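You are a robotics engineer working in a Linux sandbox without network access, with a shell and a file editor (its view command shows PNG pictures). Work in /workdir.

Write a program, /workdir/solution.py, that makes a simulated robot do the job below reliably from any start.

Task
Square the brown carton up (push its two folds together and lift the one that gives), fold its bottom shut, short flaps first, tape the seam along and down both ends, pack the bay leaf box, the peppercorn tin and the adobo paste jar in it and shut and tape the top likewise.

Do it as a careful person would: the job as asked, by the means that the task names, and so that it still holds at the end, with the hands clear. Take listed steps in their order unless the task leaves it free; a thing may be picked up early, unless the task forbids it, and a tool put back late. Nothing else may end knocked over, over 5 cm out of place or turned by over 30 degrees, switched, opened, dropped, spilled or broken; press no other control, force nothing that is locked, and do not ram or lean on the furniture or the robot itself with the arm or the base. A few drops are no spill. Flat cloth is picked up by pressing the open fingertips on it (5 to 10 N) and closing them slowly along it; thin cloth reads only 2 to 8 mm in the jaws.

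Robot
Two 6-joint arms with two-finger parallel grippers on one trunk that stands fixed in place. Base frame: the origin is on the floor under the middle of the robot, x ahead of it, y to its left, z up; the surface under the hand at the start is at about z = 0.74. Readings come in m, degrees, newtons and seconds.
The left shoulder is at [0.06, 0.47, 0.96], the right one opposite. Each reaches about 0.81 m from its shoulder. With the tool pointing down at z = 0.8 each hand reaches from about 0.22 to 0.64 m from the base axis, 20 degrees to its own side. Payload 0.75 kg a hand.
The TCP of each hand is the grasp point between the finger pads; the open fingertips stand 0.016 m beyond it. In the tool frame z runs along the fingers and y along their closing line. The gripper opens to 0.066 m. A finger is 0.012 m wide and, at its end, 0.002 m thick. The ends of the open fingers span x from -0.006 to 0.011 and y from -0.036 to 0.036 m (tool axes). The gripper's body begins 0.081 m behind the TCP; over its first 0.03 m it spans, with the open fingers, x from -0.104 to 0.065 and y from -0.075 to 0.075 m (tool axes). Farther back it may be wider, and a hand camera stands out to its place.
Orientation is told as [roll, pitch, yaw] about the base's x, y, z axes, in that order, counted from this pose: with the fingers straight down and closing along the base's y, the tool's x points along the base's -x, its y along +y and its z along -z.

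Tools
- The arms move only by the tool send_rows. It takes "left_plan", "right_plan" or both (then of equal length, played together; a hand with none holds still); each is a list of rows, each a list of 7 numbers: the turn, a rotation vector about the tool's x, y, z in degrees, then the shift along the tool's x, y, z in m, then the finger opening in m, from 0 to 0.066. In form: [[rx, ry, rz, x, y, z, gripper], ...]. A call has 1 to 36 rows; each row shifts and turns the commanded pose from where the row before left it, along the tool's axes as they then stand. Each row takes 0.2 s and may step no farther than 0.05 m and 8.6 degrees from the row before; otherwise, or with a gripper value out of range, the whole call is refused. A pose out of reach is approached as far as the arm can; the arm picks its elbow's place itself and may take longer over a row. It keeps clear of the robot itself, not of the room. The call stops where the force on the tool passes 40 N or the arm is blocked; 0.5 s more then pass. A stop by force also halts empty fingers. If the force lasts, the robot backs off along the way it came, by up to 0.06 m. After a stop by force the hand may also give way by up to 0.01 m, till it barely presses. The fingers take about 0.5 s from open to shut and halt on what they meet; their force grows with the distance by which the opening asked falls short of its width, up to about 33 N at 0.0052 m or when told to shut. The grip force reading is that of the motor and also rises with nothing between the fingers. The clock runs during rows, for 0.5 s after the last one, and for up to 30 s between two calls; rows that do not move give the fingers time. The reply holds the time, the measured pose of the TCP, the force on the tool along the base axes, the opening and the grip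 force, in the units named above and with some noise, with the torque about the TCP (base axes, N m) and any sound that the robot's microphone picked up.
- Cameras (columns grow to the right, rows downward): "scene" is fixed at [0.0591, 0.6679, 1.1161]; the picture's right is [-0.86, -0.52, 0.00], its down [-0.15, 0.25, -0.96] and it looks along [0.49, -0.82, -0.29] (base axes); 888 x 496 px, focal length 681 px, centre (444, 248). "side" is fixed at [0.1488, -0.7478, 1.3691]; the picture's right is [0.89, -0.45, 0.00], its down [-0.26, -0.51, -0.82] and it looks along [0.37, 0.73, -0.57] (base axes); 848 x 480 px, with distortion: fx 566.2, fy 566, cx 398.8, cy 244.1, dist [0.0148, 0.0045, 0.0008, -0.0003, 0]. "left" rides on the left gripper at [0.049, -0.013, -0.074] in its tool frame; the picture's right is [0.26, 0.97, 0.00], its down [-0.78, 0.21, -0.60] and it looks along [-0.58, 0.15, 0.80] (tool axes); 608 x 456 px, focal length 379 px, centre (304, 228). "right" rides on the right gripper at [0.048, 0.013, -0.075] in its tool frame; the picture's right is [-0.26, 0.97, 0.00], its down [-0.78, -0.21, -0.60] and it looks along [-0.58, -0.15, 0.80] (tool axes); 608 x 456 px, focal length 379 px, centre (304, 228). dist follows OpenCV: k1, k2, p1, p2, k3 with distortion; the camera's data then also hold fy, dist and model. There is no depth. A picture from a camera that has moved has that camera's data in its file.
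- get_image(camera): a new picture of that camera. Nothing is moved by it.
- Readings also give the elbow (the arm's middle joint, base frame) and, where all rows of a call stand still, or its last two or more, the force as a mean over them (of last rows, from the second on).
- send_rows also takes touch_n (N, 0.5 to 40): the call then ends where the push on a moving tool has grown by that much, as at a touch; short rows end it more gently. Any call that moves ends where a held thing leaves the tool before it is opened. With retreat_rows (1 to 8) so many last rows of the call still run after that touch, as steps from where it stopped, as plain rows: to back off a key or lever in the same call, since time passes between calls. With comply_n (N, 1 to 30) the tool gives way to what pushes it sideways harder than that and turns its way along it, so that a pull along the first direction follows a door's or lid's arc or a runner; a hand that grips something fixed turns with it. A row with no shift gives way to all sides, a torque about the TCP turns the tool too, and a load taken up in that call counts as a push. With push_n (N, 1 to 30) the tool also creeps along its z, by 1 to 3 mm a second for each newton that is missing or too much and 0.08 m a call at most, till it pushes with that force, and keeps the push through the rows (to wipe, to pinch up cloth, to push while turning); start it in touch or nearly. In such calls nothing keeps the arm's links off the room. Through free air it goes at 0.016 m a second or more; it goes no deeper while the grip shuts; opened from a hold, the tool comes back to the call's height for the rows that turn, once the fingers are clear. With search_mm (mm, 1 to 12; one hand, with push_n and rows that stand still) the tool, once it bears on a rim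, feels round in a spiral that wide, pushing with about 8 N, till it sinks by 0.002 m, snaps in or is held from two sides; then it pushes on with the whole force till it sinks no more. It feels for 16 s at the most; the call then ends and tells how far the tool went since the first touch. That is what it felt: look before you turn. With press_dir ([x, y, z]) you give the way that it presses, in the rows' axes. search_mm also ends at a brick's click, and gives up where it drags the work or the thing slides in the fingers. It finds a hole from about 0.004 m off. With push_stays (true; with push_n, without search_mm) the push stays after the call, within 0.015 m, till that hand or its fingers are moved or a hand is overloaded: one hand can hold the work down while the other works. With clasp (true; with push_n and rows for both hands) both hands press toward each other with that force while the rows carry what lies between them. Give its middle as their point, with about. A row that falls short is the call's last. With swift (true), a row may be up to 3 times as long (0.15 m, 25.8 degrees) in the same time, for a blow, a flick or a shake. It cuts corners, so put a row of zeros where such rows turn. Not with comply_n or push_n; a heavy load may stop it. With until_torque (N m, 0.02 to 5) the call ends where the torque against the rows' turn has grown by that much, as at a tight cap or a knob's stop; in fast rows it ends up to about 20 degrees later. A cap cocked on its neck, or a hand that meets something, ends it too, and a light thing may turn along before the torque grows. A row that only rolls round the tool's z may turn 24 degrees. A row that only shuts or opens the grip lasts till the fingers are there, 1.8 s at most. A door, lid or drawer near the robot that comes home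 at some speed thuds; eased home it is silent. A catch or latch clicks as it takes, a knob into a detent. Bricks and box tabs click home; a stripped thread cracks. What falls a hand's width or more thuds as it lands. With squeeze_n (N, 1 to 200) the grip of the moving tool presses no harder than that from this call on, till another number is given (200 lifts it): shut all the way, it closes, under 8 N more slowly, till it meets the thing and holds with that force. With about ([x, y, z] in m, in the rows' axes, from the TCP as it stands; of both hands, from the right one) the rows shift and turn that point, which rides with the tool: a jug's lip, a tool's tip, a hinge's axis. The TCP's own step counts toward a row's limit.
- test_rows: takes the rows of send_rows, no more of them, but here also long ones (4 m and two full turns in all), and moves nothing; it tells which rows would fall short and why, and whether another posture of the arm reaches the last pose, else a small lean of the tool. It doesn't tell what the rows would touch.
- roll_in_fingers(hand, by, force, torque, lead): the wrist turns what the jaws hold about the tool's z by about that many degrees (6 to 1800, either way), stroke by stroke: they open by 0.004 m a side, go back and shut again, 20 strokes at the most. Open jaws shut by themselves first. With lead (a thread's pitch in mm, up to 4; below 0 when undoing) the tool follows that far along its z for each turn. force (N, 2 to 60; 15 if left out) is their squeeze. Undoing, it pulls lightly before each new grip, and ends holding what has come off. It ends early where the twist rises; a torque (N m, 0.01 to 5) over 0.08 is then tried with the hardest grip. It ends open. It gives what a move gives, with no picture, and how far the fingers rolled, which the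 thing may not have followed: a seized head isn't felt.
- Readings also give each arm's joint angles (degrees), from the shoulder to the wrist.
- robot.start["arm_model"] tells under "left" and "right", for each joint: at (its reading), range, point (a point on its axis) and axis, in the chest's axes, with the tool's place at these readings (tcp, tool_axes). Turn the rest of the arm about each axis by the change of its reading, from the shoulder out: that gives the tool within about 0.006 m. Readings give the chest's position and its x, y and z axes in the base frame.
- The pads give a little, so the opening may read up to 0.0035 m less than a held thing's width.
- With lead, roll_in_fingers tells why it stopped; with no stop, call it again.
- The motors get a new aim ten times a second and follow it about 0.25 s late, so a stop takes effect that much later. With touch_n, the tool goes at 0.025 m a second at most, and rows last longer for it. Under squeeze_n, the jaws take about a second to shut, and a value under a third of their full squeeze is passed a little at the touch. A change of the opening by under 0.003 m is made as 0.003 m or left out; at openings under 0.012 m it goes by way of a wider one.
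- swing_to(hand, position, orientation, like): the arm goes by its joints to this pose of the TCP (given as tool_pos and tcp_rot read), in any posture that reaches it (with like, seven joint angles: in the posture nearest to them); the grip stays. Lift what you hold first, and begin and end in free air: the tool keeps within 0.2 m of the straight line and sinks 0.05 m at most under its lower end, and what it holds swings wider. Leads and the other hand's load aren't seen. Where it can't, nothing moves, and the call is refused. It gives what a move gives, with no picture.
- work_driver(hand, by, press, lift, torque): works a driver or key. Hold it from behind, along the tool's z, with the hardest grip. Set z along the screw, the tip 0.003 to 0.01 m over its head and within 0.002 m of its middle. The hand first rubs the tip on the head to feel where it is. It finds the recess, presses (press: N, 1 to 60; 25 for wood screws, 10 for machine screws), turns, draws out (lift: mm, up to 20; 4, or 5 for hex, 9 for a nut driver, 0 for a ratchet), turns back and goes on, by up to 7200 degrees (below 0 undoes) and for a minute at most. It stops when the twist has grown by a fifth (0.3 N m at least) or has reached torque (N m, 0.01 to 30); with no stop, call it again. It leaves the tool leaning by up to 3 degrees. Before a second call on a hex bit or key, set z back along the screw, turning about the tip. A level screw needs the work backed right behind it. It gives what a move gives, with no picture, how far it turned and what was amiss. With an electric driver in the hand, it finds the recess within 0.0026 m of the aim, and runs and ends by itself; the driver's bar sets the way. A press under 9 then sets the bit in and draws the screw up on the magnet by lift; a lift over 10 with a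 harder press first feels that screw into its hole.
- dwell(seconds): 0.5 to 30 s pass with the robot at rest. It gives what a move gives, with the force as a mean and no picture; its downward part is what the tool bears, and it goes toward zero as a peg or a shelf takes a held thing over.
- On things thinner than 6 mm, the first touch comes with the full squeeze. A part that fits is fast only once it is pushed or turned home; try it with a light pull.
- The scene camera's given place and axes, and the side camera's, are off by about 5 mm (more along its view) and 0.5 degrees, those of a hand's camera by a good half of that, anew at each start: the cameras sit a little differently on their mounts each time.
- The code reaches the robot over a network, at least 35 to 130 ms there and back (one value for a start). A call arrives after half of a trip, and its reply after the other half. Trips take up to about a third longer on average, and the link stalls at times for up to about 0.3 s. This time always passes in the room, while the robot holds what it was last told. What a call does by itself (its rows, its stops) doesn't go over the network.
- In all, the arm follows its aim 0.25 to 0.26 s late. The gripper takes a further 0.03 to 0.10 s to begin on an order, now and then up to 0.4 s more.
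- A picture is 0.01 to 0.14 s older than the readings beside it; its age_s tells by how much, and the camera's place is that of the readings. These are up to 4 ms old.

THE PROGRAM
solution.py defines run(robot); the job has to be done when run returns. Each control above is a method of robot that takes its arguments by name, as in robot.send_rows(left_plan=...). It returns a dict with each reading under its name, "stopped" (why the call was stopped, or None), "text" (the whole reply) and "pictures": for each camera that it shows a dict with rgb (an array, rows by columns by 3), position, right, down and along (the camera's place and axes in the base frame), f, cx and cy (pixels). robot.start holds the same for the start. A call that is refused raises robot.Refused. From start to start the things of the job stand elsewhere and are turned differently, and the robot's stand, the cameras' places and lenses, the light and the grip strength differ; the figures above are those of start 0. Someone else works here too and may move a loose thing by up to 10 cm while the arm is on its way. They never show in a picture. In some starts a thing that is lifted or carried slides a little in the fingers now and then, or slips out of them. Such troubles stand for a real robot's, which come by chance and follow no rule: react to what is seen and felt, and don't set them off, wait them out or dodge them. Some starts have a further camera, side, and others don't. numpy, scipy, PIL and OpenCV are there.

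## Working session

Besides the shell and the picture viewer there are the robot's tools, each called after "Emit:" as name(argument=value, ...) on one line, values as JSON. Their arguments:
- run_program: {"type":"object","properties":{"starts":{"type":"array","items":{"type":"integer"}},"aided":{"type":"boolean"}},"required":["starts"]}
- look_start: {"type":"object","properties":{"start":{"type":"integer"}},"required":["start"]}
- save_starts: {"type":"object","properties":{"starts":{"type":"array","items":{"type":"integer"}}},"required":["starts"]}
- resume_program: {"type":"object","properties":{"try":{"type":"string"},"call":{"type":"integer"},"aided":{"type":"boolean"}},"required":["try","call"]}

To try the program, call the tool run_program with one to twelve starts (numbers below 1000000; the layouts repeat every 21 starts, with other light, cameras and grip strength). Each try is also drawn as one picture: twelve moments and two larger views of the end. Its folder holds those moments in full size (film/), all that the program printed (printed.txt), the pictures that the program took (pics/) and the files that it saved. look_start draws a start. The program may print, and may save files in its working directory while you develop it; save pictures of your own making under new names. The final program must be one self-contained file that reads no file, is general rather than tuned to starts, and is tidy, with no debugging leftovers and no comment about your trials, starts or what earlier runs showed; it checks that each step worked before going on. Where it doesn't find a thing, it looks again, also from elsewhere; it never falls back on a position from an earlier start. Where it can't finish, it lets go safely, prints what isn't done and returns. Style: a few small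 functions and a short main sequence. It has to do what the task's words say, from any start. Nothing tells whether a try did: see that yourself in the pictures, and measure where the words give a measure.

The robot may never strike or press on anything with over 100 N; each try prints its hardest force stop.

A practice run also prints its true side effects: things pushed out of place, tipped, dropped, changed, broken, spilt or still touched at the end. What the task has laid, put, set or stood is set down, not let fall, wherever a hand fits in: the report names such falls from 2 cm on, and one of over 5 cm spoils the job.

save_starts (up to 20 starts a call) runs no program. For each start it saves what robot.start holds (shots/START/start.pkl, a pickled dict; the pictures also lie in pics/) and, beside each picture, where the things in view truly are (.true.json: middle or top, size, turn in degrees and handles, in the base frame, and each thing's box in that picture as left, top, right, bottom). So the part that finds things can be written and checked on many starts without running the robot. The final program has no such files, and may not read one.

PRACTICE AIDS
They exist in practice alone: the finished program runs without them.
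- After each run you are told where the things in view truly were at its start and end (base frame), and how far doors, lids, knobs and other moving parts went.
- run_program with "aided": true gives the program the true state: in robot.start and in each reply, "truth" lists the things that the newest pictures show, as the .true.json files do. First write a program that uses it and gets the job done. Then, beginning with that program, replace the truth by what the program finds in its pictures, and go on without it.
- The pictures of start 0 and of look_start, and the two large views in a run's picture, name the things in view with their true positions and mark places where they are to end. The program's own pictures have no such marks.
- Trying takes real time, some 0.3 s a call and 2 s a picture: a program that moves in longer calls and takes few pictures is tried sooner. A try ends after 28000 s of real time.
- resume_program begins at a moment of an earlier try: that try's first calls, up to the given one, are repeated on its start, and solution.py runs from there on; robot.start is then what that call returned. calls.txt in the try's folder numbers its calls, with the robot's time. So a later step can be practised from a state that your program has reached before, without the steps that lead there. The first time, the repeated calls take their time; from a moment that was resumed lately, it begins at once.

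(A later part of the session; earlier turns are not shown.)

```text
truly, at the start (base frame, m): brown carton middle [0.453, -0.116, 0.742], turned -71.0 degrees; bay leaf box middle [0.645, 0.181, 0.762], turned -82.0 degrees; brown carton inside top [0.411, -0.131, 0.818], turned -71.0 degrees; peppercorn tin middle [0.566, 0.176, 0.764], turned -86.0 degrees; adobo paste jar middle [0.486, 0.17, 0.764], turned -86.0 degrees; brown carton left bottom flap middle [0.361, -0.111, 0.748], turned to 0.0 degrees (shut 90.0, open 0.0); brown carton front bottom flap middle [0.369, -0.145, 0.742], turned to 0.0 degrees (shut 90.0, open 0.0); brown carton left wall middle [0.442, -0.083, 0.748], turned to 2.0 degrees (shut 90.0, open 0.0); brown carton back bottom flap middle [0.417, -0.287, 0.751], turned to 0.0 degrees (shut 90.0, open 0.0); brown carton back wall middle [0.501, -0.258, 0.751], turned to 178.0 degrees (shut 90.0, open 0.0); brown carton right bottom flap middle [0.432, -0.319, 0.744], turned to -0.0 degrees (shut 90.0, open 0.0); brown carton left top flap middle [0.522, -0.056, 0.748], turned to 0.0 degrees (shut 90.0, open 0.0); brown carton front top flap middle [0.537, -0.088, 0.742], turned to 0.0 degrees (shut 90.0, open 0.0); brown carton right wall middle [0.513, -0.292, 0.744], turned to 2.0 degrees (shut 90.0, open 0.0); brown carton back top flap middle [0.585, -0.23, 0.751], turned to 0.0 degrees (shut 90.0, open 0.0); brown carton right top flap middle [0.593, -0.264, 0.744], turned to -0.0 degrees (shut 90.0, open 0.0)
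truly, at the end (base frame, m): brown carton middle [0.338, -0.169, 0.792], turned 82.0 degrees; bay leaf box middle [0.645, 0.181, 0.762], turned -82.0 degrees; brown carton inside top [0.414, -0.18, 0.748], turned 82.0 degrees; peppercorn tin middle [0.566, 0.176, 0.764], turned -86.0 degrees; adobo paste jar middle [0.486, 0.17, 0.764], turned -86.0 degrees; red tape gun middle [0.552, -0.592, 0.769], turned -20.0 degrees; pink tray middle [0.566, 0.176, 0.747], turned -86.0 degrees; brown carton left top flap middle [0.398, -0.29, 0.877], turned to 0.2 degrees (shut 90.0, open 0.0); brown carton left wall middle [0.398, -0.291, 0.792], turned to 89.5 degrees (shut 90.0, open 0.0); brown carton back top flap middle [0.49, -0.19, 0.881], turned to 0.7 degrees (shut 90.0, open 0.0); brown carton right top flap middle [0.43, -0.069, 0.877], turned to -0.0 degrees (shut 90.0, open 0.0); brown carton back wall middle [0.49, -0.19, 0.792], turned to 90.5 degrees (shut 90.0, open 0.0); brown carton left bottom flap middle [0.403, -0.253, 0.746], turned to 89.9 degrees (shut 90.0, open 0.0); brown carton front top flap middle [0.339, -0.169, 0.881], turned to 0.7 degrees (shut 90.0, open 0.0); brown carton right wall middle [0.43, -0.069, 0.792], turned to 89.5 degrees (shut 90.0, open 0.0)
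truly, parts that move: brown carton left bottom flap turns from 90 (shut) to 0 (open) degrees: 0 at the start, 0 to 121.3 on the way, 89.9 at the end; brown carton front bottom flap turns from 90 (shut) to 0 (open) degrees: 0 at the start, 0 to 90.6 on the way, 90.2 at the end; brown carton left wall turns from 90 (shut) to 0 (open) degrees: 2 at the start, 2 to 135 on the way, 89.5 at the end; brown carton back bottom flap turns from 90 (shut) to 0 (open) degrees: 0 at the start, 0 to 90.3 on the way, 90.2 at the end; brown carton back wall turns from 90 (shut) to 0 (open) degrees: 178 at the start, 45 to 178 on the way, 90.5 at the end; brown carton right bottom flap turns from 90 (shut) to 0 (open) degrees: -0 at the start, -0 to 115.3 on the way, 89.9 at the end; brown carton left top flap turns from 90 (shut) to 0 (open) degrees: 0 at the start, 0 to 0.2 on the way, 0.2 at the end; brown carton front top flap turns from 90 (shut) to 0 (open) degrees: 0 at the start, -2.3 to 2 on the way, 0.7 at the end
Stopped, as the bay leaf box has moved. Not done: packing thing 1 of 3; packing thing 2 of 3; packing thing 3 of 3; shutting its top and taping one end; turning it round again; taping the other end of its top; putting the tape gun back

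start 420: the program ran to its end; ended at 504 s after 293 calls; force stops 3, the hardest at 40 N; side effects: parcel gun on the floor; picture: runs/074_start420/film.png
truly, at the start (base frame, m): brown carton middle [0.483, -0.139, 0.742], turned -95.0 degrees; bay leaf box middle [0.592, 0.153, 0.762], turned -111.0 degrees; brown carton inside top [0.438, -0.135, 0.818], turned -95.0 degrees; peppercorn tin middle [0.519, 0.186, 0.764], turned -115.0 degrees; adobo paste jar middle [0.446, 0.219, 0.764], turned -115.0 degrees; brown carton left bottom flap middle [0.401, -0.097, 0.748], turned to 0.0 degrees (shut 90.0, open 0.0); brown carton front bottom flap middle [0.394, -0.132, 0.742], turned to 0.0 degrees (shut 90.0, open 0.0); brown carton left wall middle [0.486, -0.104, 0.748], turned to 2.0 degrees (shut 90.0, open 0.0); brown carton back bottom flap middle [0.381, -0.281, 0.751], turned to 0.0 degrees (shut 90.0, open 0.0); brown carton back wall middle [0.47, -0.288, 0.751], turned to 178.0 degrees (shut 90.0, open 0.0); brown carton left top flap middle [0.571, -0.111, 0.748], turned to 0.0 degrees (shut 90.0, open 0.0); brown carton front top flap middle [0.571, -0.147, 0.742], turned to 0.0 degrees (shut 90.0, open 0.0); brown carton back top flap middle [0.558, -0.296, 0.751], turned to 0.0 degrees (shut 90.0, open 0.0); pink tray middle [0.519, 0.186, 0.747], turned -115.0 degrees; leaflet middle [0.82, -0.141, 0.873], turned -93.0 degrees
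truly, at the end (base frame, m): brown carton middle [0.342, -0.185, 0.866], turned -95.0 degrees; bay leaf box middle [0.592, 0.153, 0.762], turned -111.0 degrees; brown carton inside top [0.418, -0.192, 0.911], turned -95.0 degrees; peppercorn tin middle [0.519, 0.186, 0.764], turned -115.0 degrees; adobo paste jar middle [0.446, 0.219, 0.764], turned -115.0 degrees; brown carton left bottom flap middle [0.425, -0.119, 0.915], turned to 87.2 degrees (shut 90.0, open 0.0); brown carton front bottom flap middle [0.372, -0.188, 0.94], turned to 52.7 degrees (shut 90.0, open 0.0); brown carton back bottom flap middle [0.465, -0.197, 0.94], turned to 52.5 degrees (shut 90.0, open 0.0); brown carton left wall middle [0.429, -0.081, 0.866], turned to 89.9 degrees (shut 90.0, open 0.0); brown carton right bottom flap middle [0.412, -0.266, 0.915], turned to 87.2 degrees (shut 90.0, open 0.0); brown carton back wall middle [0.495, -0.2, 0.866], turned to 90.1 degrees (shut 90.0, open 0.0); brown carton left top flap middle [0.429, -0.081, 0.782], turned to 0.0 degrees (shut 90.0, open 0.0); brown carton right wall middle [0.408, -0.304, 0.866], turned to 89.9 degrees (shut 90.0, open 0.0); brown carton front top flap middle [0.343, -0.185, 0.778], turned to 1.1 degrees (shut 90.0, open 0.0); brown carton back top flap middle [0.495, -0.2, 0.778], turned to 0.5 degrees (shut 90.0, open 0.0); brown carton right top flap middle [0.408, -0.304, 0.782], turned to -0.0 degrees (shut 90.0, open 0.0)
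truly, parts that move: brown carton left bottom flap turns from 90 (shut) to 0 (open) degrees: 0 at the start, 0 to 118 on the way, 87.2 at the end; brown carton front bottom flap turns from 90 (shut) to 0 (open) degrees: 0 at the start, 0 to 90.3 on the way, 52.7 at the end; brown carton left wall turns from 90 (shut) to 0 (open) degrees: 2 at the start, 2 to 135 on the way, 89.9 at the end; brown carton back bottom flap turns from 90 (shut) to 0 (open) degrees: 0 at the start, 0 to 90.3 on the way, 52.5 at the end; brown carton back wall turns from 90 (shut) to 0 (open) degrees: 178 at the start, 45 to 178 on the way, 90.1 at the end; brown carton left top flap turns from 90 (shut) to 0 (open) degrees: 0 at the start, 0 to 0 on the way, 0 at the end; brown carton front top flap turns from 90 (shut) to 0 (open) degrees: 0 at the start, -3 to 5.1 on the way, 1.1 at the end; brown carton back top flap turns from 90 (shut) to 0 (open) degrees: 0 at the start, -0.6 to 7.8 on the way, 0.5 at the end
Stopped, as the right hand cannot reach [ 0.578 -0.694  0.971]. Not done: shutting its bottom and taping one end; turning it round; taping the other end of its bottom; laying it on its side; standing it up; packing thing 1 of 3; packing thing 2 of 3; packing thing 3 of 3; shutting its top and taping one end; turning it round again; taping the other end of its top; putting the tape gun back
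Not cleared away, as the tape gun was not found

start 421: the program ran to its end; ended at 1454 s after 769 calls; force stops 0; side effects: none; picture: runs/074_start421/film.png
truly, at the start (base frame, m): brown carton middle [0.482, -0.207, 0.742], turned -95.0 degrees; bay leaf box middle [0.541, 0.039, 0.762], turned -163.0 degrees; brown carton inside top [0.438, -0.203, 0.818], turned -95.0 degrees; peppercorn tin middle [0.523, 0.117, 0.764], turned -167.0 degrees; adobo paste jar middle [0.506, 0.196, 0.764], turned -167.0 degrees; pink tray middle [0.523, 0.117, 0.747], turned -167.0 degrees; brown carton back bottom flap middle [0.38, -0.348, 0.751], turned to 0.0 degrees (shut 90.0, open 0.0); brown carton front bottom flap middle [0.394, -0.199, 0.742], turned to 0.0 degrees (shut 90.0, open 0.0); brown carton left bottom flap middle [0.401, -0.164, 0.748], turned to 0.0 degrees (shut 90.0, open 0.0); brown carton back wall middle [0.469, -0.356, 0.751], turned to 178.0 degrees (shut 90.0, open 0.0); brown carton left wall middle [0.485, -0.172, 0.748], turned to 2.0 degrees (shut 90.0, open 0.0); brown carton right bottom flap middle [0.381, -0.383, 0.744], turned to -0.0 degrees (shut 90.0, open 0.0); brown carton right wall middle [0.465, -0.391, 0.744], turned to 2.0 degrees (shut 90.0, open 0.0); brown carton back top flap middle [0.557, -0.364, 0.751], turned to 0.0 degrees (shut 90.0, open 0.0); brown carton left top flap middle [0.57, -0.179, 0.748], turned to 0.0 degrees (shut 90.0, open 0.0); brown carton front top flap middle [0.571, -0.215, 0.742], turned to 0.0 degrees (shut 90.0, open 0.0)
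truly, at the end (base frame, m): brown carton middle [0.499, -0.176, 0.792], turned -102.0 degrees; bay leaf box middle [0.385, -0.205, 0.765], turned -11.0 degrees; brown carton inside top [0.424, -0.161, 0.748], turned -102.0 degrees; peppercorn tin middle [0.384, -0.115, 0.768], turned -32.0 degrees; adobo paste jar middle [0.47, -0.13, 0.768], turned 146.0 degrees; brown carton left top flap middle [0.439, -0.089, 0.839], turned to 90.0 degrees (shut 90.0, open 0.0); red tape gun middle [0.483, -0.642, 0.769], turned 1.0 degrees; brown carton back top flap middle [0.386, -0.154, 0.843], turned to 90.3 degrees (shut 90.0, open 0.0); brown carton left wall middle [0.447, -0.052, 0.792], turned to 89.3 degrees (shut 90.0, open 0.0); brown carton front top flap middle [0.462, -0.169, 0.843], turned to 90.3 degrees (shut 90.0, open 0.0); brown carton back wall middle [0.349, -0.147, 0.792], turned to 90.7 degrees (shut 90.0, open 0.0); brown carton right top flap middle [0.409, -0.233, 0.839], turned to 90.0 degrees (shut 90.0, open 0.0); brown carton left bottom flap middle [0.439, -0.089, 0.745], turned to 89.7 degrees (shut 90.0, open 0.0); brown carton back bottom flap middle [0.386, -0.154, 0.742], turned to 90.0 degrees (shut 90.0, open 0.0); brown carton right wall middle [0.401, -0.271, 0.792], turned to 89.3 degrees (shut 90.0, open 0.0); brown carton front bottom flap middle [0.462, -0.169, 0.742], turned to 90.0 degrees (shut 90.0, open 0.0)
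truly, parts that move: brown carton back bottom flap turns from 90 (shut) to 0 (open) degrees: 0 at the start, 0 to 90.3 on the way, 90 at the end; brown carton front bottom flap turns from 90 (shut) to 0 (open) degrees: 0 at the start, 0 to 90.3 on the way, 90 at the end; brown carton left bottom flap turns from 90 (shut) to 0 (open) degrees: 0 at the start, 0 to 123.8 on the way, 89.7 at the end; brown carton back wall turns from 90 (shut) to 0 (open) degrees: 178 at the start, 45 to 178 on the way, 90.7 at the end; brown carton left wall turns from 90 (shut) to 0 (open) degrees: 2 at the start, 2 to 135 on the way, 89.3 at the end; brown carton right bottom flap turns from 90 (shut) to 0 (open) degrees: -0 at the start, -0 to 116.5 on the way, 89.7 at the end; brown carton right wall turns from 90 (shut) to 0 (open) degrees: 2 at the start, 2 to 135 on the way, 89.3 at the end; brown carton back top flap turns from 90 (shut) to 0 (open) degrees: 0 at the start, -0.6 to 90.3 on the way, 90.3 at the end
The carton is packed, and taped below and above.

start 422: the program ran to its end; ended at 1492 s after 851 calls; force stops 0; side effects: none; picture: runs/074_start422/film.png
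truly, at the start (base frame, m): brown carton middle [0.492, -0.137, 0.742], turned -90.0 degrees; bay leaf box middle [0.56, 0.325, 0.762], turned -39.0 degrees; brown carton inside top [0.447, -0.137, 0.818], turned -90.0 degrees; peppercorn tin middle [0.505, 0.267, 0.764], turned -43.0 degrees; adobo paste jar middle [0.45, 0.209, 0.764], turned -43.0 degrees; brown carton front bottom flap middle [0.403, -0.137, 0.742], turned to 0.0 degrees (shut 90.0, open 0.0); brown carton left bottom flap middle [0.407, -0.102, 0.748], turned to 0.0 degrees (shut 90.0, open 0.0); brown carton back bottom flap middle [0.403, -0.287, 0.751], turned to 0.0 degrees (shut 90.0, open 0.0); brown carton left wall middle [0.492, -0.102, 0.748], turned to 2.0 degrees (shut 90.0, open 0.0); brown carton back wall middle [0.492, -0.287, 0.751], turned to 178.0 degrees (shut 90.0, open 0.0); brown carton left top flap middle [0.577, -0.102, 0.748], turned to 0.0 degrees (shut 90.0, open 0.0); brown carton front top flap middle [0.581, -0.137, 0.742], turned to 0.0 degrees (shut 90.0, open 0.0); brown carton back top flap middle [0.58, -0.287, 0.751], turned to 0.0 degrees (shut 90.0, open 0.0); pink tray middle [0.505, 0.267, 0.747], turned -43.0 degrees; red tape gun middle [0.506, -0.495, 0.769], turned 0.0 degrees; leaflet middle [0.785, -0.165, 0.873], turned -90.0 degrees
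truly, at the end (base frame, m): brown carton middle [0.507, -0.173, 0.792], turned -100.0 degrees; bay leaf box middle [0.394, -0.202, 0.765], turned 170.0 degrees; brown carton inside top [0.431, -0.159, 0.748], turned -100.0 degrees; peppercorn tin middle [0.391, -0.11, 0.768], turned 75.0 degrees; adobo paste jar middle [0.476, -0.133, 0.767], turned -88.0 degrees; brown carton left top flap middle [0.445, -0.087, 0.839], turned to 90.0 degrees (shut 90.0, open 0.0); red tape gun middle [0.504, -0.495, 0.769], turned -1.0 degrees; brown carton back top flap middle [0.393, -0.153, 0.843], turned to 90.3 degrees (shut 90.0, open 0.0); brown carton right top flap middle [0.417, -0.232, 0.839], turned to 90.0 degrees (shut 90.0, open 0.0); brown carton front top flap middle [0.469, -0.166, 0.843], turned to 90.3 degrees (shut 90.0, open 0.0); brown carton left wall middle [0.451, -0.049, 0.792], turned to 89.5 degrees (shut 90.0, open 0.0); brown carton back wall middle [0.355, -0.146, 0.792], turned to 90.5 degrees (shut 90.0, open 0.0); brown carton left bottom flap middle [0.445, -0.087, 0.745], turned to 89.7 degrees (shut 90.0, open 0.0); brown carton back bottom flap middle [0.393, -0.153, 0.742], turned to 90.0 degrees (shut 90.0, open 0.0); brown carton front bottom flap middle [0.469, -0.166, 0.742], turned to 90.0 degrees (shut 90.0, open 0.0)
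truly, parts that move: brown carton front bottom flap turns from 90 (shut) to 0 (open) degrees: 0 at the start, 0 to 90.5 on the way, 90 at the end; brown carton left bottom flap turns from 90 (shut) to 0 (open) degrees: 0 at the start, 0 to 121.3 on the way, 89.7 at the end; brown carton back bottom flap turns from 90 (shut) to 0 (open) degrees: 0 at the start, -0.4 to 90.3 on the way, 90 at the end; brown carton left wall turns from 90 (shut) to 0 (open) degrees: 2 at the start, 2 to 135 on the way, 89.5 at the end; brown carton back wall turns from 90 (shut) to 0 (open) degrees: 178 at the start, 45 to 178 on the way, 90.5 at the end; brown carton left top flap turns from 90 (shut) to 0 (open) degrees: 0 at the start, 0 to 114.9 on the way, 90 at the end; brown carton front top flap turns from 90 (shut) to 0 (open) degrees: 0 at the start, -2.4 to 90.4 on the way, 90.3 at the end; brown carton back top flap turns from 90 (shut) to 0 (open) degrees: 0 at the start, -0.5 to 90.3 on the way, 90.3 at the end
The carton is packed, and taped below and above.
```

```bash
cd /workdir; for s in 411 412 413 414 415 416 417 418 419 420 421 422; do echo "== $s"; grep -E "TROUBLE|FAILED|MOVED" runs/074_start$s/log.txt | cut -c1-190 | head -9; done; cat src/g_tape.py
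```

```text
== 411
    MOVED brown carton [0.421, -0.155, 0.742] [0.368, -0.139, 0.742] -107.0 -75.0 0 calls 67 68
TROUBLE stopped in row 5 (right hand): the held thing left the tool; the commanded pose is now the measured one @ ['tape_end', 'tape_half', 'go', 'move']
TROUBLE the tape gun was not found @ ['withdraw', 'find_fallen', 'search']
TROUBLE the tape gun was not found @ ['tape_end', 'fetch_gun', 'look_for', 'search']
TROUBLE the tape gun was not found @ ['tape_end', 'fetch_gun', 'look_for', 'search']
TROUBLE the tape gun was not found @ ['tape_end', 'fetch_gun', 'look_for', 'search']
== 412
    MOVED adobo paste jar [0.519, 0.028, 0.764] [0.522, 0.036, 0.764] -5.0 -3.0 0 calls 119 120
TROUBLE the bay leaf box has moved @ ['<lambda>', 'pack', 'pack_one', 'pick', 'hover_over']
TROUBLE the adobo paste jar has moved @ ['<lambda>', 'pack', 'pack_one', 'pick', 'hover_over']
    MOVED adobo paste jar [0.355, -0.237, 0.773] [0.354, -0.237, 0.789] 148.0 148.0 1 calls 648 649
    MOVED adobo paste jar [0.354, -0.237, 0.789] [0.373, -0.214, 0.789] 148.0 148.0 1 calls 649 650
    MOVED adobo paste jar [0.373, -0.214, 0.789] [0.374, -0.213, 0.768] 148.0 148.0 0 calls 650 651
TROUBLE the tape does not stick @ ['tape_end', 'tape_half']
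    MOVED bay leaf box [0.466, -0.141, 0.765] [0.483, -0.142, 0.765] 169.0 164.0 0 calls 792 793
    MOVED peppercorn tin [0.469, -0.232, 0.768] [0.477, -0.233, 0.768] -54.0 -60.0 0 calls 792 793
== 413
    MOVED brown carton [0.387, -0.212, 0.742] [0.408, -0.201, 0.742] -71.0 -88.0 0 calls 96 97
TROUBLE the bay leaf box has moved @ ['<lambda>', 'pack', 'pack_one', 'pick', 'hover_over']
== 414
    MOVED brown carton [0.464, -0.248, 0.742] [0.384, -0.166, 0.742] -87.0 -96.0 0 calls 42 97
TROUBLE stopped in row 1 (right hand): the force on the tool passed its limit at 42 N (the readings are from after the stop); the commanded pose is now the measured one @ ['tape_end', 'tape_
    MOVED brown carton [0.355, -0.175, 0.792] [0.36, -0.156, 0.792] 79.0 83.0 90 calls 644 645
    MOVED bay leaf box [0.468, -0.149, 0.765] [0.471, -0.122, 0.765] 169.0 173.0 0 calls 644 645
    MOVED peppercorn tin [0.471, -0.238, 0.768] [0.48, -0.21, 0.768] 152.0 156.0 0 calls 644 645
    MOVED adobo paste jar [0.377, -0.224, 0.768] [0.385, -0.203, 0.768] -48.0 -44.0 0 calls 644 645
    MOVED bay leaf box [0.474, -0.145, 0.765] [0.488, -0.15, 0.765] 171.0 166.0 0 calls 680 681
    MOVED peppercorn tin [0.478, -0.233, 0.768] [0.485, -0.239, 0.768] 153.0 149.0 0 calls 680 681
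    MOVED bay leaf box [0.487, -0.15, 0.765] [0.48, -0.147, 0.765] 166.0 168.0 0 calls 682 683
== 415
== 416
    MOVED peppercorn tin [0.493, -0.261, 0.772] [0.486, -0.259, 0.78] 116.0 117.0 7 calls 514 515
    MOVED peppercorn tin [0.486, -0.259, 0.78] [0.454, -0.219, 0.774] 117.0 117.0 11 calls 515 516
    MOVED leaflet [0.663, -0.252, 0.873] [0.672, -0.25, 0.873] -90.0 -88.0 0 calls 677 678
== 417
TROUBLE stopped in row 14 (right hand): the held thing left the tool; the commanded pose is now the measured one @ ['<lambda>', 'pack', 'pack_one', 'pick', 'one', 'move']
TROUBLE the carton did not turn round @ ['turn_round']
TROUBLE the right hand cannot reach [ 0.471 -0.342  0.935] @ ['turn_round', 'carry', 'tumble', 'travel', 'swing', 'solve']
TROUBLE the right hand cannot reach [ 0.471 -0.342  0.935] @ ['turn_round', 'carry', 'tumble', 'travel', 'swing', 'solve']
TROUBLE the right hand cannot reach [ 0.466 -0.344  0.935] @ ['turn_round', 'carry', 'tumble', 'travel', 'swing', 'solve']
TROUBLE the right hand cannot reach [ 0.47  -0.342  0.935] @ ['turn_round', 'carry', 'tumble', 'travel', 'swing', 'solve']
== 418
TROUBLE stopped in row 5 (right hand): the held thing left the tool; the commanded pose is now the measured one @ ['tape_end', 'tape_half', 'go', 'move']
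TROUBLE the tape gun was not found @ ['withdraw', 'find_fallen', 'search']
TROUBLE the tape gun was not found @ ['tape_end', 'fetch_gun', 'look_for', 'search']
TROUBLE the tape gun was not found @ ['tape_end', 'fetch_gun', 'look_for', 'search']
TROUBLE the tape gun was not found @ ['tape_end', 'fetch_gun', 'look_for', 'search']
== 419
TROUBLE the bay leaf box has moved @ ['<lambda>', 'pack', 'pack_one', 'pick', 'hover_over']
TROUBLE the bay leaf box has moved @ ['<lambda>', 'pack', 'pack_one', 'pick', 'hover_over']
TROUBLE the bay leaf box has moved @ ['<lambda>', 'pack', 'pack_one', 'pick', 'hover_over']
TROUBLE the bay leaf box has moved @ ['<lambda>', 'pack', 'pack_one', 'pick', 'hover_over']
TROUBLE the bay leaf box has moved @ ['<lambda>', 'pack', 'pack_one', 'pick', 'hover_over']
== 420
TROUBLE stopped in row 11 (right hand): the held thing left the tool; the commanded pose is now the measured one @ ['tape_end', 'fetch_gun', 'take_gun', 'move']
TROUBLE stopped in row 3 (right hand): the force on the tool passed its limit at 40 N (the readings are from after the stop); the commanded pose is now the measured one @ ['tape_end', 'tape_
TROUBLE stopped in row 4 (right hand): the force on the tool passed its limit at 40 N (the readings are from after the stop); the commanded pose is now the measured one @ ['withdraw', 'move'
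TROUBLE stopped in row 4 (right hand): the force on the tool passed its limit at 40 N (the readings are from after the stop); the commanded pose is now the measured one @ ['withdraw', 'move'
TROUBLE the right hand cannot reach [ 0.578 -0.694  0.971] @ ['withdraw', '<lambda>', 'lay_gun', 'lay_gun_down', 'travel', 'swing', 'solve']
== 421
    MOVED bay leaf box [0.541, 0.039, 0.762] [0.542, 0.045, 0.762] -163.0 -164.0 0 calls 110 111
    MOVED peppercorn tin [0.523, 0.117, 0.764] [0.525, 0.123, 0.764] -167.0 -168.0 0 calls 110 111
    MOVED pink tray [0.523, 0.117, 0.747] [0.525, 0.124, 0.747] -167.0 -167.0 0 calls 110 113
== 422
TROUBLE the peppercorn tin has moved @ ['<lambda>', 'pack', 'pack_one', 'pick', 'hover_over']
# ---------------------------------------------------------------- taping

HANDLE = V(-0.048, -0.017, 0.029)                # where the gun is gripped, in its frame
HELD = frame(X * sind(41) - Z * cosd(41), -X).T  # its axes in the tool's frame once it bears on the hand
ROLLER = HELD @ V(0.189, -0.0335, 0)             # its roller's middle then
GUN_LOAD = (0.48, V(-0.055, 0.015, 0.04))
LOOSE_GRIP = 14                                  # a squeeze that carries it, but lets it swing


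def pivoting(gun, angle, grip=0):
    """The hand on the handle when the gun is raised by an angle about its nose, which rests on the table."""
    return gun.points(HANDLE + V(1 - cosd(angle), 0, sind(angle)) * 0.19), gun.axes @ DOWN, grip, NONE


def check_gun(arm):
    if not 0.017 < arm.opening < 0.029:
        raise Trouble('the tape gun is not in the fingers')


def take_gun(rig, gun):
    """Grips the handle from above and lets the gun swing in the fingers till it bears on the hand."""
    arm = rig.right
    send(rig, arm, raised(pivoting(gun, 0, OPEN), 0.15))
    gun = hover_over(rig, arm, GUN, gun, raised(pivoting(gun, 0, OPEN), 0.11))
    grasp = pivoting(gun, 0, 0.05)
    rig.go(None, raised(grasp, 0.04))
    rig.settle(arm)
    lower_round(rig, arm, grasp)
    rig.move(right=[pivoting(gun, 0)] * 5, squeeze_n=LOOSE_GRIP)
    show('shut', 1)
    check_gun(arm)
    arm.load = (0.25, NONE)
    rig.move(right=[pivoting(gun, angle) for angle in range(4, 45, 4)])
    show('pivoted', 1)
    arm.load = GUN_LOAD
    rig.go(None, raised(arm.pose, 0.015), 0.005)
    rig.move(right=[arm.pose] * 3, squeeze_n=200)
    rig.go(None, raised(arm.pose, 0.045), 0.015)
    show('lifted', 1)
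    check_gun(arm)


def lay_gun_down(rig, gun):
    arm = rig.right
    arm.lever = NONE
    rig.travel(None, raised(pivoting(gun, 44), 0.07))
    rig.go(None, raised(pivoting(gun, 44), 0.02), 0.02)
    rig.settle(arm)
    rig.go(None, pivoting(gun, 44), 0.007)
    arm.load = (0.25, NONE)
    rig.move(right=[pivoting(gun, angle) for angle in range(41, -1, -3)])
    arm.load = (0, NONE)
    rig.go(None, pivoting(gun, 0))
    show('laid', 1)
    rig.move(right=[pivoting(gun, 0, 0.05)] * 3)
    rig.go(None, raised(arm.pose, 0.14), 0.02)


def rolling(rim, u, z, push=NONE):
    """The hand's pose for the gun, nose down, with its roller over the seam's line."""
    return with_tip(rim.at(u, 0, z), frame(-rim.v, -Z * cosd(2) + rim.u * sind(2)) @ HELD.T, 0, push, ROLLER)


def press_on_wall(rig, rim, z):
    """Presses the roller on the right end wall till it bears; returns how far in that is, and whether tape came off."""
    u, ripped = 0.122, False
    rig.go(None, rolling(rim, 0.131, z), 0.005)
    for _ in range(3):
        rig.go(None, rolling(rim, u, z, -9 * rim.u), 0.005)
        ripped |= 'rip' in rig.heard
        slack = u - (rig.right.point(ROLLER) - rim.place) @ rim.u
        show(f'wall {u:.3f} slack {slack:.3f} {ripped}', 1)
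        if slack < 0.009:
            break
        u -= min(0.008, slack - 0.005)
    return u, ripped


def tape_half(rig, seam):
    """Rolls tape up the right end wall and along the seam to past its middle."""
    arm = rig.right
    arm.lever = ROLLER
    rig.travel(None, rolling(seam, 0.2, 0.04))
    show('nose down', 1)
    for aside in (0.003, 0.013, -0.009):         # the gun hangs a little differently each time
        rim = seam.moved(v=aside)
        rig.go(None, rolling(rim, 0.145, -0.034), 0.02)
        rig.settle(arm)
        u, ripped = press_on_wall(rig, rim, -0.034)
        if ripped:
            break
        rig.go(None, rolling(rim, 0.138, -0.034), 0.006)
    else:
        raise Trouble('the tape does not stick')
    rig.go(None, rolling(rim, u, -0.008, Z - 9 * rim.u), 0.004)
    show('up', 1)
    rig.go(None, rolling(rim, 0.138, -0.008), 0.006)
    at = lambda *where: rolling(rim.moved(v=-0.006), *where)
    rig.move(right=arm.line(at(0.136, 0.033), at(0.093, 0.033), step=0.02))
    rig.settle(arm)
    rig.move(right=arm.line(at(0.093, 0.021), at(0.093, 0.02, -6 * Z), step=0.005))
    show('top', 1)
    rig.go(None, at(-0.02, 0.02, -rim.u - 6 * Z), 0.006)
    show('rolled', 1)
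    rig.move(right=arm.line(at(-0.02, 0.036), at(0.02, 0.07), at(0.2, 0.07), step=0.015))
    show('off', 1)


def take_hold(rig, rim):
    arm = rig.left
    rig.travel(raised(holding(rim), 0.08), None)
    rig.go(raised(holding(rim), 0.015), None)
    rig.settle(arm)
    rig.go(holding(rim), None, 0.005)


def let_go(rig, rim):
    rig.move(left=rig.left.line(raised(holding(rim), 0), raised(holding(rim.moved(u=-0.06)), 0.08), step=0.015))
```

```bash
cd /workdir && for s in 411 418; do echo "== $s"; grep -B16 -m1 -A6 "TROUBLE stopped" runs/074_start$s/log.txt | sed -E 's/ w [0-9.]+ b [0-9/-]+ t [0-9/-]+//' | cut -c1-200; done
```

```text
== 411
[262] turned t=492 l:e-0/-0/1 F-7/17/3 o0 r:e-1/-4/1 F4/-8/-6 o0 456/-135/868 143/90
      saw carton [ 0.407 -0.194] -217.3 err [-2  1] -0.3   w 89.5 | inv/-220/-2.2/90/90/90/90 0.80 61.2k | inv/-126/5.8/90/90/90/90 0.14 42.0k
[274] clasp t=515 l:e-2/-2/0 F-10/14/4 o0 r:e-0/-1/-2 F16/-4/-5 o0 454/-133/867 143/90
[275] turned t=519 l:e1/-1/2 F-7/16/3 o0 r:e-1/-2/-1 F7/-8/-5 o0 488/-202/868 84/90
      saw carton [ 0.411 -0.192] -275.9 err [-1  1] 0.5   w 89.5 | inv/-278/3.0/90/90/90/90 0.92 63.1k | inv/-217/3.0/90/90/90/90 0.92 63.1k
CHECKPOINT b_spin 281 t=529
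    site [ 0.41 -0.18] -98 cost 0.0 {} present 0.1
      saw tape gun [ 0.441 -0.668] -6.1 err [3 2] -0.1 old share 0.83 views 2 h 0.06 px 23183
      saw tape gun [ 0.441 -0.667] -5.9 err [3 3] 0.1  share 0.78 views 1 h 0.06 px 28073
      miss [ 0. -2.  1.]
[302] shut t=558 l:e2/-4/0 F-2/1/24 o66 r:e0/1/1 F3/-1/-0 o22 488/-202/866 84/90 | 439/-668/769 -6/0 in hand -46/16/1 
[303] pivoted t=560 l:e2/-4/0 F0/2/25 o66 r:e-2/1/2 F-11/6/-5 o22 488/-202/866 84/90 | 485/-673/866 -6/41 in hand -41/15/37 
[306] lifted t=564 l:e2/-4/0 F-1/2/24 o66 r:e0/1/4 F3/-2/-11 o22 488/-202/866 84/90 | 487/-673/928 -6/41 in hand -41/15/37 
[307] nose down t=570 l:e2/-4/0 F-0/1/24 o66 r:e-3/-4/2 F6/2/2 o22 488/-202/866 84/90 | 384/-441/1095 -68/91 in hand -41/18/37 
    call 308 heard: thud
    call 308 stopped in row 5 (right hand): the held thing left the tool; the commanded pose is now the measured one
TROUBLE stopped in row 5 (right hand): the held thing left the tool; the commanded pose is now the measured one @ ['tape_end', 'tape_half', 'go', 'move']
    call 309 heard: thud, thud
      found tape gun 0.16
      found tape gun 0.15
      found tape gun 0.16
      found tape gun 0.15
      found tape gun 0.19
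== 418
[164] follow 70 k0.90 lag-0 t=312 l:e-1/-2/-1 F-4/7/2 o0 r:e-0/0/-1 F-7/-7/6 o29 337/-176/866 -101/90
[165] follow 80 k0.88 lag0 t=313 l:e-1/-2/-1 F-2/4/2 o0 r:e-1/1/0 F-7/-7/6 o29 337/-176/866 -101/90
[169] left ready t=321 l:e0/0/-1 F1/-2/4 o66 r:e-1/-1/-1 F-7/-7/11 o0 344/-177/866 -101/90
[171] held t=327 l:e6/-1/2 F-1/2/24 o66 r:e-0/-1/-2 F-4/-5/11 o0 344/-177/866 -101/90
[172] out t=330 l:e6/-1/2 F-3/4/25 o66 r:e-0/-0/5 F-11/-8/-6 o0 341/-177/866 -101/90
      slot 0
      saw carton [ 0.416 -0.2  ] -101.7 err [ 0 -7] -0.4   w 89.4 | inv/-99/2.3/90/90/90/90 0.82 34.4k | inv/-99/2.3/87/87/74/66 0.82 34.3k | inv/-99/1.3/87/87/44/0 0.61 29.6k
      saw tape gun [ 0.498 -0.639] 5.4 err [-4 -7] -1.6 old share 0.79 views 2 h 0.06 px 23393
      saw tape gun [ 0.497 -0.637] 5.6 err [-5 -5] -1.4  share 0.69 views 1 h 0.06 px 25851
      miss [ 2. -0.  0.]
[187] shut t=354 l:e6/-1/2 F-0/2/26 o66 r:e1/1/0 F8/-3/0 o22 341/-177/866 -101/90 | 502/-631/769 6/0 in hand -53/22/1 
[188] pivoted t=357 l:e6/-1/2 F-0/0/26 o66 r:e-1/3/1 F-12/5/-5 o22 341/-177/866 -101/90 | 548/-623/866 6/41 in hand -47/23/36 
[191] lifted t=360 l:e6/-1/2 F-0/1/26 o66 r:e1/3/2 F3/-2/-10 o22 341/-177/866 -101/90 | 549/-623/927 6/40 in hand -47/23/37 
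[192] nose down t=366 l:e6/-2/2 F0/-0/26 o66 r:e-0/-0/2 F6/2/2 o22 341/-177/866 -101/90 | 369/-435/1095 -60/91 in hand -40/12/37 
    call 193 heard: thud, thud, thud
    call 193 stopped in row 5 (right hand): the held thing left the tool; the commanded pose is now the measured one
TROUBLE stopped in row 5 (right hand): the held thing left the tool; the commanded pose is now the measured one @ ['tape_end', 'tape_half', 'go', 'move']
      found tape gun 0.17
      found tape gun 0.17
      found tape gun 0.19
      found tape gun 0.13
      found tape gun 0.14
      found tape gun 0.17
```

```bash
cd /workdir && for s in 420 414; do echo "== $s"; grep -B12 -m1 -A40 "TROUBLE stopped" runs/074_start$s/log.txt | sed -E 's/ w [0-9.]+ b [0-9/-]+ t [0-9/-]+//' | cut -c1-200; done
```

```text
== 420
[194] follow 70 k0.72 lag-2 t=350 l:e0/-2/2 F-2/2/2 o0 r:e-2/-0/-2 F-9/-8/3 o30 337/-184/866 -100/90
[195] follow 80 k0.59 lag-1 t=351 l:e1/-2/1 F-1/4/2 o0 r:e-2/1/-1 F-10/-7/4 o29 338/-184/866 -100/90
[202] left ready t=362 l:e-1/-0/-2 F-8/10/-1 o66 r:e-0/-1/-1 F-7/-5/14 o0 344/-186/866 -99/90
[204] held t=368 l:e4/-3/1 F6/-6/26 o66 r:e0/-1/-1 F-5/-3/14 o0 344/-186/866 -99/90
[205] out t=371 l:e4/-3/1 F4/-6/26 o66 r:e-1/2/3 F-14/-9/-6 o0 340/-186/866 -99/90
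      slot 1
      saw carton [ 0.411 -0.2  ] -99.3 err [-5 -1] -0.0   w 89.6 | inv/-98/2.0/90/90/90/90 0.81 34.8k | inv/-98/0.8/87/87/52/48 0.81 33.9k | inv/-98/0.5/87/87/44/5 0.57 30.6k
      saw tape gun [ 0.517 -0.639] 22.5 err [-5 -1] -1.5 old share 0.91 views 2 h 0.06 px 25429
      saw tape gun [ 0.52  -0.637] 22.6 err [-2  1] -1.4  share 0.77 views 1 h 0.06 px 26975
      miss [-0.  1. -0.]
[218] shut t=393 l:e3/-3/1 F1/-1/24 o66 r:e-0/-0/-2 F-2/1/2 o22 340/-186/866 -99/90 | 522/-638/769 23/0 in hand -50/15/-2 
    call 219 stopped in row 11 (right hand): the held thing left the tool; the commanded pose is now the measured one
TROUBLE stopped in row 11 (right hand): the held thing left the tool; the commanded pose is now the measured one @ ['tape_end', 'fetch_gun', 'take_gun', 'move']
      saw tape gun [ 0.566 -0.68 ] 22.7 err [-6  0] -0.3  share 0.75 views 2 h 0.06 px 18449
      found tape gun 0.35
      saw tape gun [ 0.597 -0.656] 33.1 err [25 24] 10.1  share 0.32 views 2 h 0.1 px 13536
      found tape gun 0.37
      saw tape gun [ 0.601 -0.67 ] -150.0 err [29 10] 7.0  share 0.25 views 2 h 0.1 px 10637
      slot 39
      saw carton [ 0.408 -0.197] -99.4 err [-5  0] -0.4   w 89.6 | inv/-99/0.8/90/90/90/90 0.85 60.3k | inv/-99/0.8/87/87/54/55 0.92 61.6k
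    site [ 0.406 -0.185] -98 cost 0.0 {} present 0.3
[236] follow 40 k1.00 lag-17 t=425 l:e12/5/0 F-5/12/2 o0 r:e-4/7/-8 F13/9/3 o30 350/-184/866 -101/90
[237] follow 50 k0.75 lag-6 t=426 l:e8/3/1 F-4/11/3 o0 r:e0/4/-1 F12/9/6 o30 346/-185/866 -101/90
[238] follow 60 k0.57 lag-0 t=427 l:e2/-1/0 F-3/8/3 o0 r:e3/1/-1 F-6/-5/0 o30 340/-186/866 -101/90
[239] follow 70 k0.56 lag3 t=428 l:e-2/-2/-1 F-4/7/2 o0 r:e4/0/1 F-5/-5/3 o29 336/-187/866 -101/90
[240] follow 80 k0.71 lag1 t=429 l:e-3/-2/-1 F-4/7/1 o0 r:e6/-0/-0 F-4/-5/5 o29 335/-187/866 -101/90
[245] left ready t=438 l:e1/-1/1 F-10/12/-1 o66 r:e4/-1/-0 F-3/-3/14 o0 335/-187/866 -100/90
[247] held t=444 l:e4/-4/1 F0/1/27 o66 r:e4/-1/-0 F-1/-2/13 o0 335/-187/866 -100/90
[248] out t=447 l:e4/-4/1 F-5/6/25 o66 r:e1/0/4 F-12/-8/-6 o0 335/-187/866 -100/90
      slot 1
      saw carton [ 0.405 -0.201] -100.7 err [-5  0] -0.4   w 89.8 | inv/-99/0.8/90/90/90/90 0.81 34.1k | inv/-99/0.7/87/87/51/41 0.81 33.3k | inv/-99/0.5/87/87/32/4 0.58 30.9k
      saw tape gun [ 0.567 -0.68 ] 22.4 err [-5  0] -0.6  share 0.84 views 2 h 0.06 px 24266
      saw tape gun [ 0.57  -0.679] 22.4 err [-2  1] -0.6  share 0.76 views 1 h 0.06 px 26176
      miss [-1. -0. -1.]
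[263] shut t=470 l:e4/-4/1 F0/1/25 o66 r:e-0/-0/-1 F1/-0/4 o22 335/-187/866 -100/90 | 572/-679/769 23/0 in hand -50/16/-1 
[264] pivoted t=473 l:e4/-4/1 F-1/2/24 o66 r:e-1/1/1 F-22/9/-6 o22 335/-187/866 -100/90 | 619/-659/870 23/38 in hand -48/15/32 
[267] lifted t=477 l:e4/-4/1 F-1/1/25 o66 r:e1/2/6 F-20/9/-8 o22 335/-187/866 -100/90 | 620/-659/935 23/38 in hand -46/15/33 
    call 268 stopped in row 3 (right hand): the force on the tool passed its limit at 40 N (the readings are from after the stop); the commanded pose is now the measured one
TROUBLE stopped in row 3 (right hand): the force on the tool passed its limit at 40 N (the readings are from after the stop); the commanded pose is now the measured one @ ['tape_end', 'tape_half', 'tr
    call 269 stopped in row 4 (right hand): the force on the tool passed its limit at 40 N (the readings are from after the stop); the commanded pose is now the measured one
TROUBLE stopped in row 4 (right hand): the force on the tool passed its limit at 40 N (the readings are from after the stop); the commanded pose is now the measured one @ ['withdraw', 'move']
    call 270 stopped in row 4 (right hand): the force on the tool passed its limit at 40 N (the readings are from after the stop); the commanded pose is now the measured one
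TROUBLE stopped in row 4 (right hand): the force on the tool passed its limit at 40 N (the readings are from after the stop); the commanded pose is now the measured one @ ['withdraw', 'move']
TROUBLE the right hand cannot reach [ 0.578 -0.694  0.971] @ ['withdraw', '<lambda>', 'lay_gun', 'lay_gun_down', 'travel', 'swing', 'solve']
    call 277 heard: thud, thud, thud
      found tape gun 0.15
      found tape gun 0.14
      found tape gun 0.11
      found tape gun 0.12
      found tape gun 0.11
      found tape gun 0.11
== 414
[618] out t=1112 l:e4/-1/-1 F1/0/25 o66 r:e1/-0/0 F2/1/-5 o0 355/-176/792 79/90
      slot 0
      saw carton [ 0.426 -0.192] -100.2 err [-5 -2] 0.4   w 89.6 | upr/-99/0.0/90/90/90/90 0.83 29.9k | upr/-99/0.0/87/87/50/43 0.80 29.0k | upr/-99/0.0/87/87/159/0 0.47 25.9k
      saw tape gun [ 0.547 -0.649] 3.1 err [-2 -4] -0.9 old share 0.79 views 2 h 0.06 px 22988
      saw tape gun [ 0.547 -0.648] 3.9 err [-2 -3] -0.1  share 0.80 views 1 h 0.06 px 27373
      miss [-0.  2. -3.]
[634] shut t=1137 l:e3/-1/-1 F0/0/24 o66 r:e-0/1/-2 F-5/2/5 o22 355/-176/792 79/90 | 549/-644/769 3/0 in hand -51/19/-1 
[635] pivoted t=1139 l:e3/-1/-0 F0/0/24 o66 r:e-2/2/1 F-15/6/-5 o22 355/-176/792 79/90 | 596/-640/866 4/40 in hand -46/18/36 
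[638] lifted t=1143 l:e3/-1/-0 F-0/1/24 o66 r:e-0/2/1 F6/-1/-10 o22 355/-176/792 79/90 | 598/-640/927 4/39 in hand -46/19/36 
[639] nose down t=1149 l:e3/-1/-0 F0/1/24 o66 r:e-1/-2/-2 F7/3/0 o22 355/-176/792 79/90 | 383/-433/1013 -67/91 in hand -45/14/40 
    call 640 heard: rip, thud
    call 641 stopped in row 1 (right hand): the force on the tool passed its limit at 42 N (the readings are from after the stop); the commanded pose is now the measured one
TROUBLE stopped in row 1 (right hand): the force on the tool passed its limit at 42 N (the readings are from after the stop); the commanded pose is now the measured one @ ['tape_end', 'tape_half', 'se
    MOVED brown carton [0.355, -0.175, 0.792] [0.36, -0.156, 0.792] 79.0 83.0 90 calls 644 645
    MOVED bay leaf box [0.468, -0.149, 0.765] [0.471, -0.122, 0.765] 169.0 173.0 0 calls 644 645
    MOVED peppercorn tin [0.471, -0.238, 0.768] [0.48, -0.21, 0.768] 152.0 156.0 0 calls 644 645
    MOVED adobo paste jar [0.377, -0.224, 0.768] [0.385, -0.203, 0.768] -48.0 -44.0 0 calls 644 645
    call 645 heard: snap
[652] laid t=1172 l:e1/6/16 F-4/5/-0 o66 r:e-1/4/-5 F-3/2/7 o22 360/-156/792 83/90 | 627/-637/772 4/4 in hand -130/19/-8 
      slot 38
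      saw carton [ 0.433 -0.165] -96.9 err [-4 -1] 0.1   w 89.6 | upr/-100/0.0/90/90/90/90 0.68 55.0k | upr/-100/0.0/87/87/58/57 0.76 55.9k
    site [ 0.429 -0.184] -98 cost 0.1 {} present 5.8
[664] clasp 230 t=1192 l:e4/-1/1 F-5/15/3 o0 r:e2/-2/0 F-2/-11/-6 o54 362/-156/792 82/90
[665] clasp 229 t=1194 l:e4/0/-3 F14/0/-12 o0 r:e1/-1/-3 F3/-11/-11 o54 361/-155/797 82/90
[666] clasp 229 t=1196 l:e2/1/-6 F12/3/-13 o0 r:e-0/-0/-4 F3/-10/-11 o54 360/-155/812 82/90
[667] clasp 229 t=1200 l:e5/0/-2 F-9/20/4 o0 r:e1/-1/-3 F6/-9/-12 o54 358/-172/815 81/90
[668] down t=1201 l:e4/-1/1 F-8/19/6 o0 r:e2/-2/-0 F-11/-11/8 o54 358/-173/792 81/90
[671] free t=1205 l:e1/-2/2 F12/-7/-6 o0 r:e0/1/0 F0/1/-6 o54 359/-174/792 81/90
      saw carton [ 0.431 -0.188] -98.5 err [-4 -3] 0.5   w 89.6 | upr/-98/0.0/87/87/57/55 0.78 54.9k | upr/-97/0.0/87/87/57/55 0.77 54.9k
    site [ 0.429 -0.184] -98 cost 0.1 {} present 0.8
    MOVED bay leaf box [0.474, -0.145, 0.765] [0.488, -0.15, 0.765] 171.0 166.0 0 calls 680 681
    MOVED peppercorn tin [0.478, -0.233, 0.768] [0.485, -0.239, 0.768] 153.0 149.0 0 calls 680 681
[681] follow 40 k1.00 lag-16 t=1222 l:e11/3/-0 F-4/6/3 o0 r:e-3/2/-9 F14/8/1 o30 373/-169/792 76/90
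[682] follow 50 k0.75 lag-5 t=1223 l:e10/3/-1 F-3/4/3 o0 r:e3/0/-1 F14/8/3 o29 372/-169/792 76/90
    MOVED bay leaf box [0.487, -0.15, 0.765] [0.48, -0.147, 0.765] 166.0 168.0 0 calls 682 683
[683] follow 60 k0.60 lag1 t=1224 l:e3/0/-1 F-4/7/4 o0 r:e5/0/0 F-4/-5/5 o29 366/-170/792 78/90
[684] follow 70 k0.65 lag3 t=1225 l:e-0/-2/-0 F-2/3/2 o0 r:e7/-3/0 F-3/-4/5 o29 363/-171/792 78/90
[685] follow 80 k0.78 lag2 t=1226 l:e-2/-2/-0 F-4/3/2 o0 r:e8/-3/0 F-3/-5/6 o29 361/-172/792 78/90
[689] left ready t=1235 l:e-0/1/0 F0/-0/3 o66 r:e-3/1/-2 F-11/-6/15 o0 364/-170/792 78/90
[691] held t=1241 l:e6/-0/-1 F3/-3/24 o66 r:e-3/1/-3 F-9/-6/14 o0 365/-170/792 78/90
[692] out t=1244 l:e6/-0/-1 F-3/3/24 o66 r:e2/-0/-1 F2/2/-6 o0 365/-170/792 78/90
      slot 0
      saw carton [ 0.436 -0.187] -101.5 err [-4 -3] 0.4   w 89.6 | upr/-98/0.0/90/90/90/90 0.81 29.7k | upr/-98/0.0/87/87/50/48 0.74 28.7k | upr/-98/0.0/87/87/44/0 0.54 25.1k
      saw tape gun [ 0.623 -0.641] 3.9 err [-1 -4] -0.1 old share 0.70 views 2 h 0.06 px 15615
      saw tape gun [ 0.621 -0.639] 4.2 err [-3 -2] 0.2  share 0.79 views 1 h 0.06 px 26469
      miss [ 0. -0.  1.]
[707] shut t=1272 l:e5/-1/-1 F-1/2/24 o66 r:e-1/0/-4 F-12/4/2 o22 365/-170/792 78/90 | 624/-637/769 4/0 in hand -53/18/-5 
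TROUBLE the right hand cannot reach [ 0.619 -0.656  0.891] @ ['tape_end', 'fetch_gun', 'take_gun', 'move', 'steps', 'solve']
TROUBLE the right hand cannot reach [ 0.629 -0.658  0.971] @ ['withdraw', '<lambda>', 'lay_gun', 'lay_gun_down', 'travel', 'swing', 'solve']
    call 714 heard: thud
      slot 38
      saw carton [ 0.436 -0.186] -101.5 err [-4 -1] 0.1   w 89.6 | upr/-101/0.0/90/90/90/90 0.69 55.2k | upr/-101/0.0/87/87/58/58 0.77 56.0k
    site [ 0.429 -0.184] -98 cost 0.1 {} present 9.5
```

```bash
cd /workdir && diff old/src_072b/g_tape.py src/g_tape.py | head -70; grep -l "left the tool" runs/*/log.txt | while read f; do echo "$f: $(grep -h -B1 'call.*left the tool' $f | cut -c1-100 | tr '\n' '|')"; done | cut -c1-330 | tail -30
```

```text
28,29c28
<     rig.go(None, grasp, 0.012)
<     rig.settle(arm)
---
>     lower_round(rig, arm, grasp)
runs/040_start10/log.txt: [201] turn 18 t=327 l:e-4/-2/1 F6/-6/0 o66 r:e1/-2/2 F7/4/4 o6 w 89.1 b 86/84/36/8 t 0/-0/1/-0 334/-|    call 202 stopped in row 1 (right hand): the held thing left the tool; the commanded pose is now |[202] turn 36 t=328 l:e-4/-2/0 F-4/4/-4 o66 r:e0/0/0 F-2/-2/0 o5 w 89.1 b 86/84/36/11 t 0/-0/1/-0 33| 
runs/068_start130/log.txt: [64] lifted t=122 l:e-2/1/-1 F3/-1/0 o66 r:e-3/0/2 F4/-1/-10 o22 w 2.0 b 0/-0/0/0 t 0/-0/0/0 532/-16|    call 67 stopped in row 3 (right hand): the held thing left the tool; the commanded pose is now t|
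runs/069_start332/log.txt: [61] lifted t=116 l:e0/3/1 F4/-2/-0 o66 r:e-1/-1/-1 F2/-0/-10 o22 w 2.0 b 0/-0/0/0 t 0/-0/0/0 327/-2|    call 66 stopped in row 3 (right hand): the held thing left the tool; the commanded pose is now t|
runs/070_start360/log.txt: [240] gripped t=422 l:e-1/-0/2 F-3/2/12 o57 r:e-1/-0/-0 F-0/0/1 o66 w 2.0 b 0/-0/0/0 t 0/-0/0/0 385/|    call 241 stopped in row 5 (left hand): the held thing left the tool; the commanded pose is now t|
runs/072_start381/log.txt: [704] lifted t=1226 l:e-3/3/-13 F7/-4/-6 o54 r:e-0/-1/3 F4/-2/2 o66 w 89.4 b 90/90/90/90 t 1/-0/1/-0|    call 711 stopped in row 5 (left hand): the held thing left the tool; the commanded pose is now t|
runs/072_start385/log.txt: [654] gripped t=1094 l:e1/2/2 F3/-0/1 o66 r:e1/-0/-2 F1/3/4 o49 w 89.4 b 90/90/90/90 t 0/-0/1/1 386/|    call 655 stopped in row 12 (right hand): the held thing left the tool; the commanded pose is now|
runs/072_start386/log.txt: [56] shut t=100 l:e-0/3/-1 F3/-1/2 o66 r:e-2/0/-3 F2/-0/5 o22 w 2.0 b 0/-0/0/0 t 0/-0/0/0 445/-145/7|    call 57 stopped in row 5 (right hand): the held thing left the tool; the commanded pose is now t|
runs/072_start390/log.txt: [442] shut t=772 l:e4/-4/0 F-2/2/23 o66 r:e0/1/1 F3/-2/0 o22 w 89.5 b 90/90/90/90 t 0/-0/1/0 494/-19|    call 443 stopped in row 7 (right hand): the held thing left the tool; the commanded pose is now |--|    call 579 heard: thud|    call 579 stopped in row 8 (right hand): the held thing left the tool;
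runs/072_start397/log.txt: [932] pivoted t=1712 l:e5/-3/1 F1/1/24 o66 r:e-2/-2/1 F-13/5/-5 o22 w 89.7 b 90/90/90/90 t 90/90/90/|    call 935 stopped in row 3 (right hand): the held thing left the tool; the commanded pose is now |
runs/073_start402/log.txt: [146] gripped t=236 l:e1/1/-0 F1/-2/3 o51 r:e-1/1/0 F4/-1/1 o66 w 2.0 b 0/-0/0/0 t -0/0/0/-0 425/-27|    call 148 stopped in row 10 (left hand): the held thing left the tool; the commanded pose is now |
runs/074_start411/log.txt:     call 308 heard: thud|    call 308 stopped in row 5 (right hand): the held thing left the tool; the commanded pose is now |
runs/074_start417/log.txt: [421] gripped t=743 l:e-3/-0/-1 F3/-1/1 o66 r:e1/2/2 F3/5/1 o49 w 89.3 b 90/90/90/90 t 0/-0/0/1 350/|    call 423 stopped in row 14 (right hand): the held thing left the tool; the commanded pose is now|
runs/074_start418/log.txt:     call 193 heard: thud, thud, thud|    call 193 stopped in row 5 (right hand): the held thing left the tool; the commanded pose is now |
runs/074_start420/log.txt: [218] shut t=393 l:e3/-3/1 F1/-1/24 o66 r:e-0/-0/-2 F-2/1/2 o22 w 89.6 b 90/90/90/90 t 0/-0/-0/5 340|    call 219 stopped in row 11 (right hand): the held thing left the tool; the commanded pose is now|
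```

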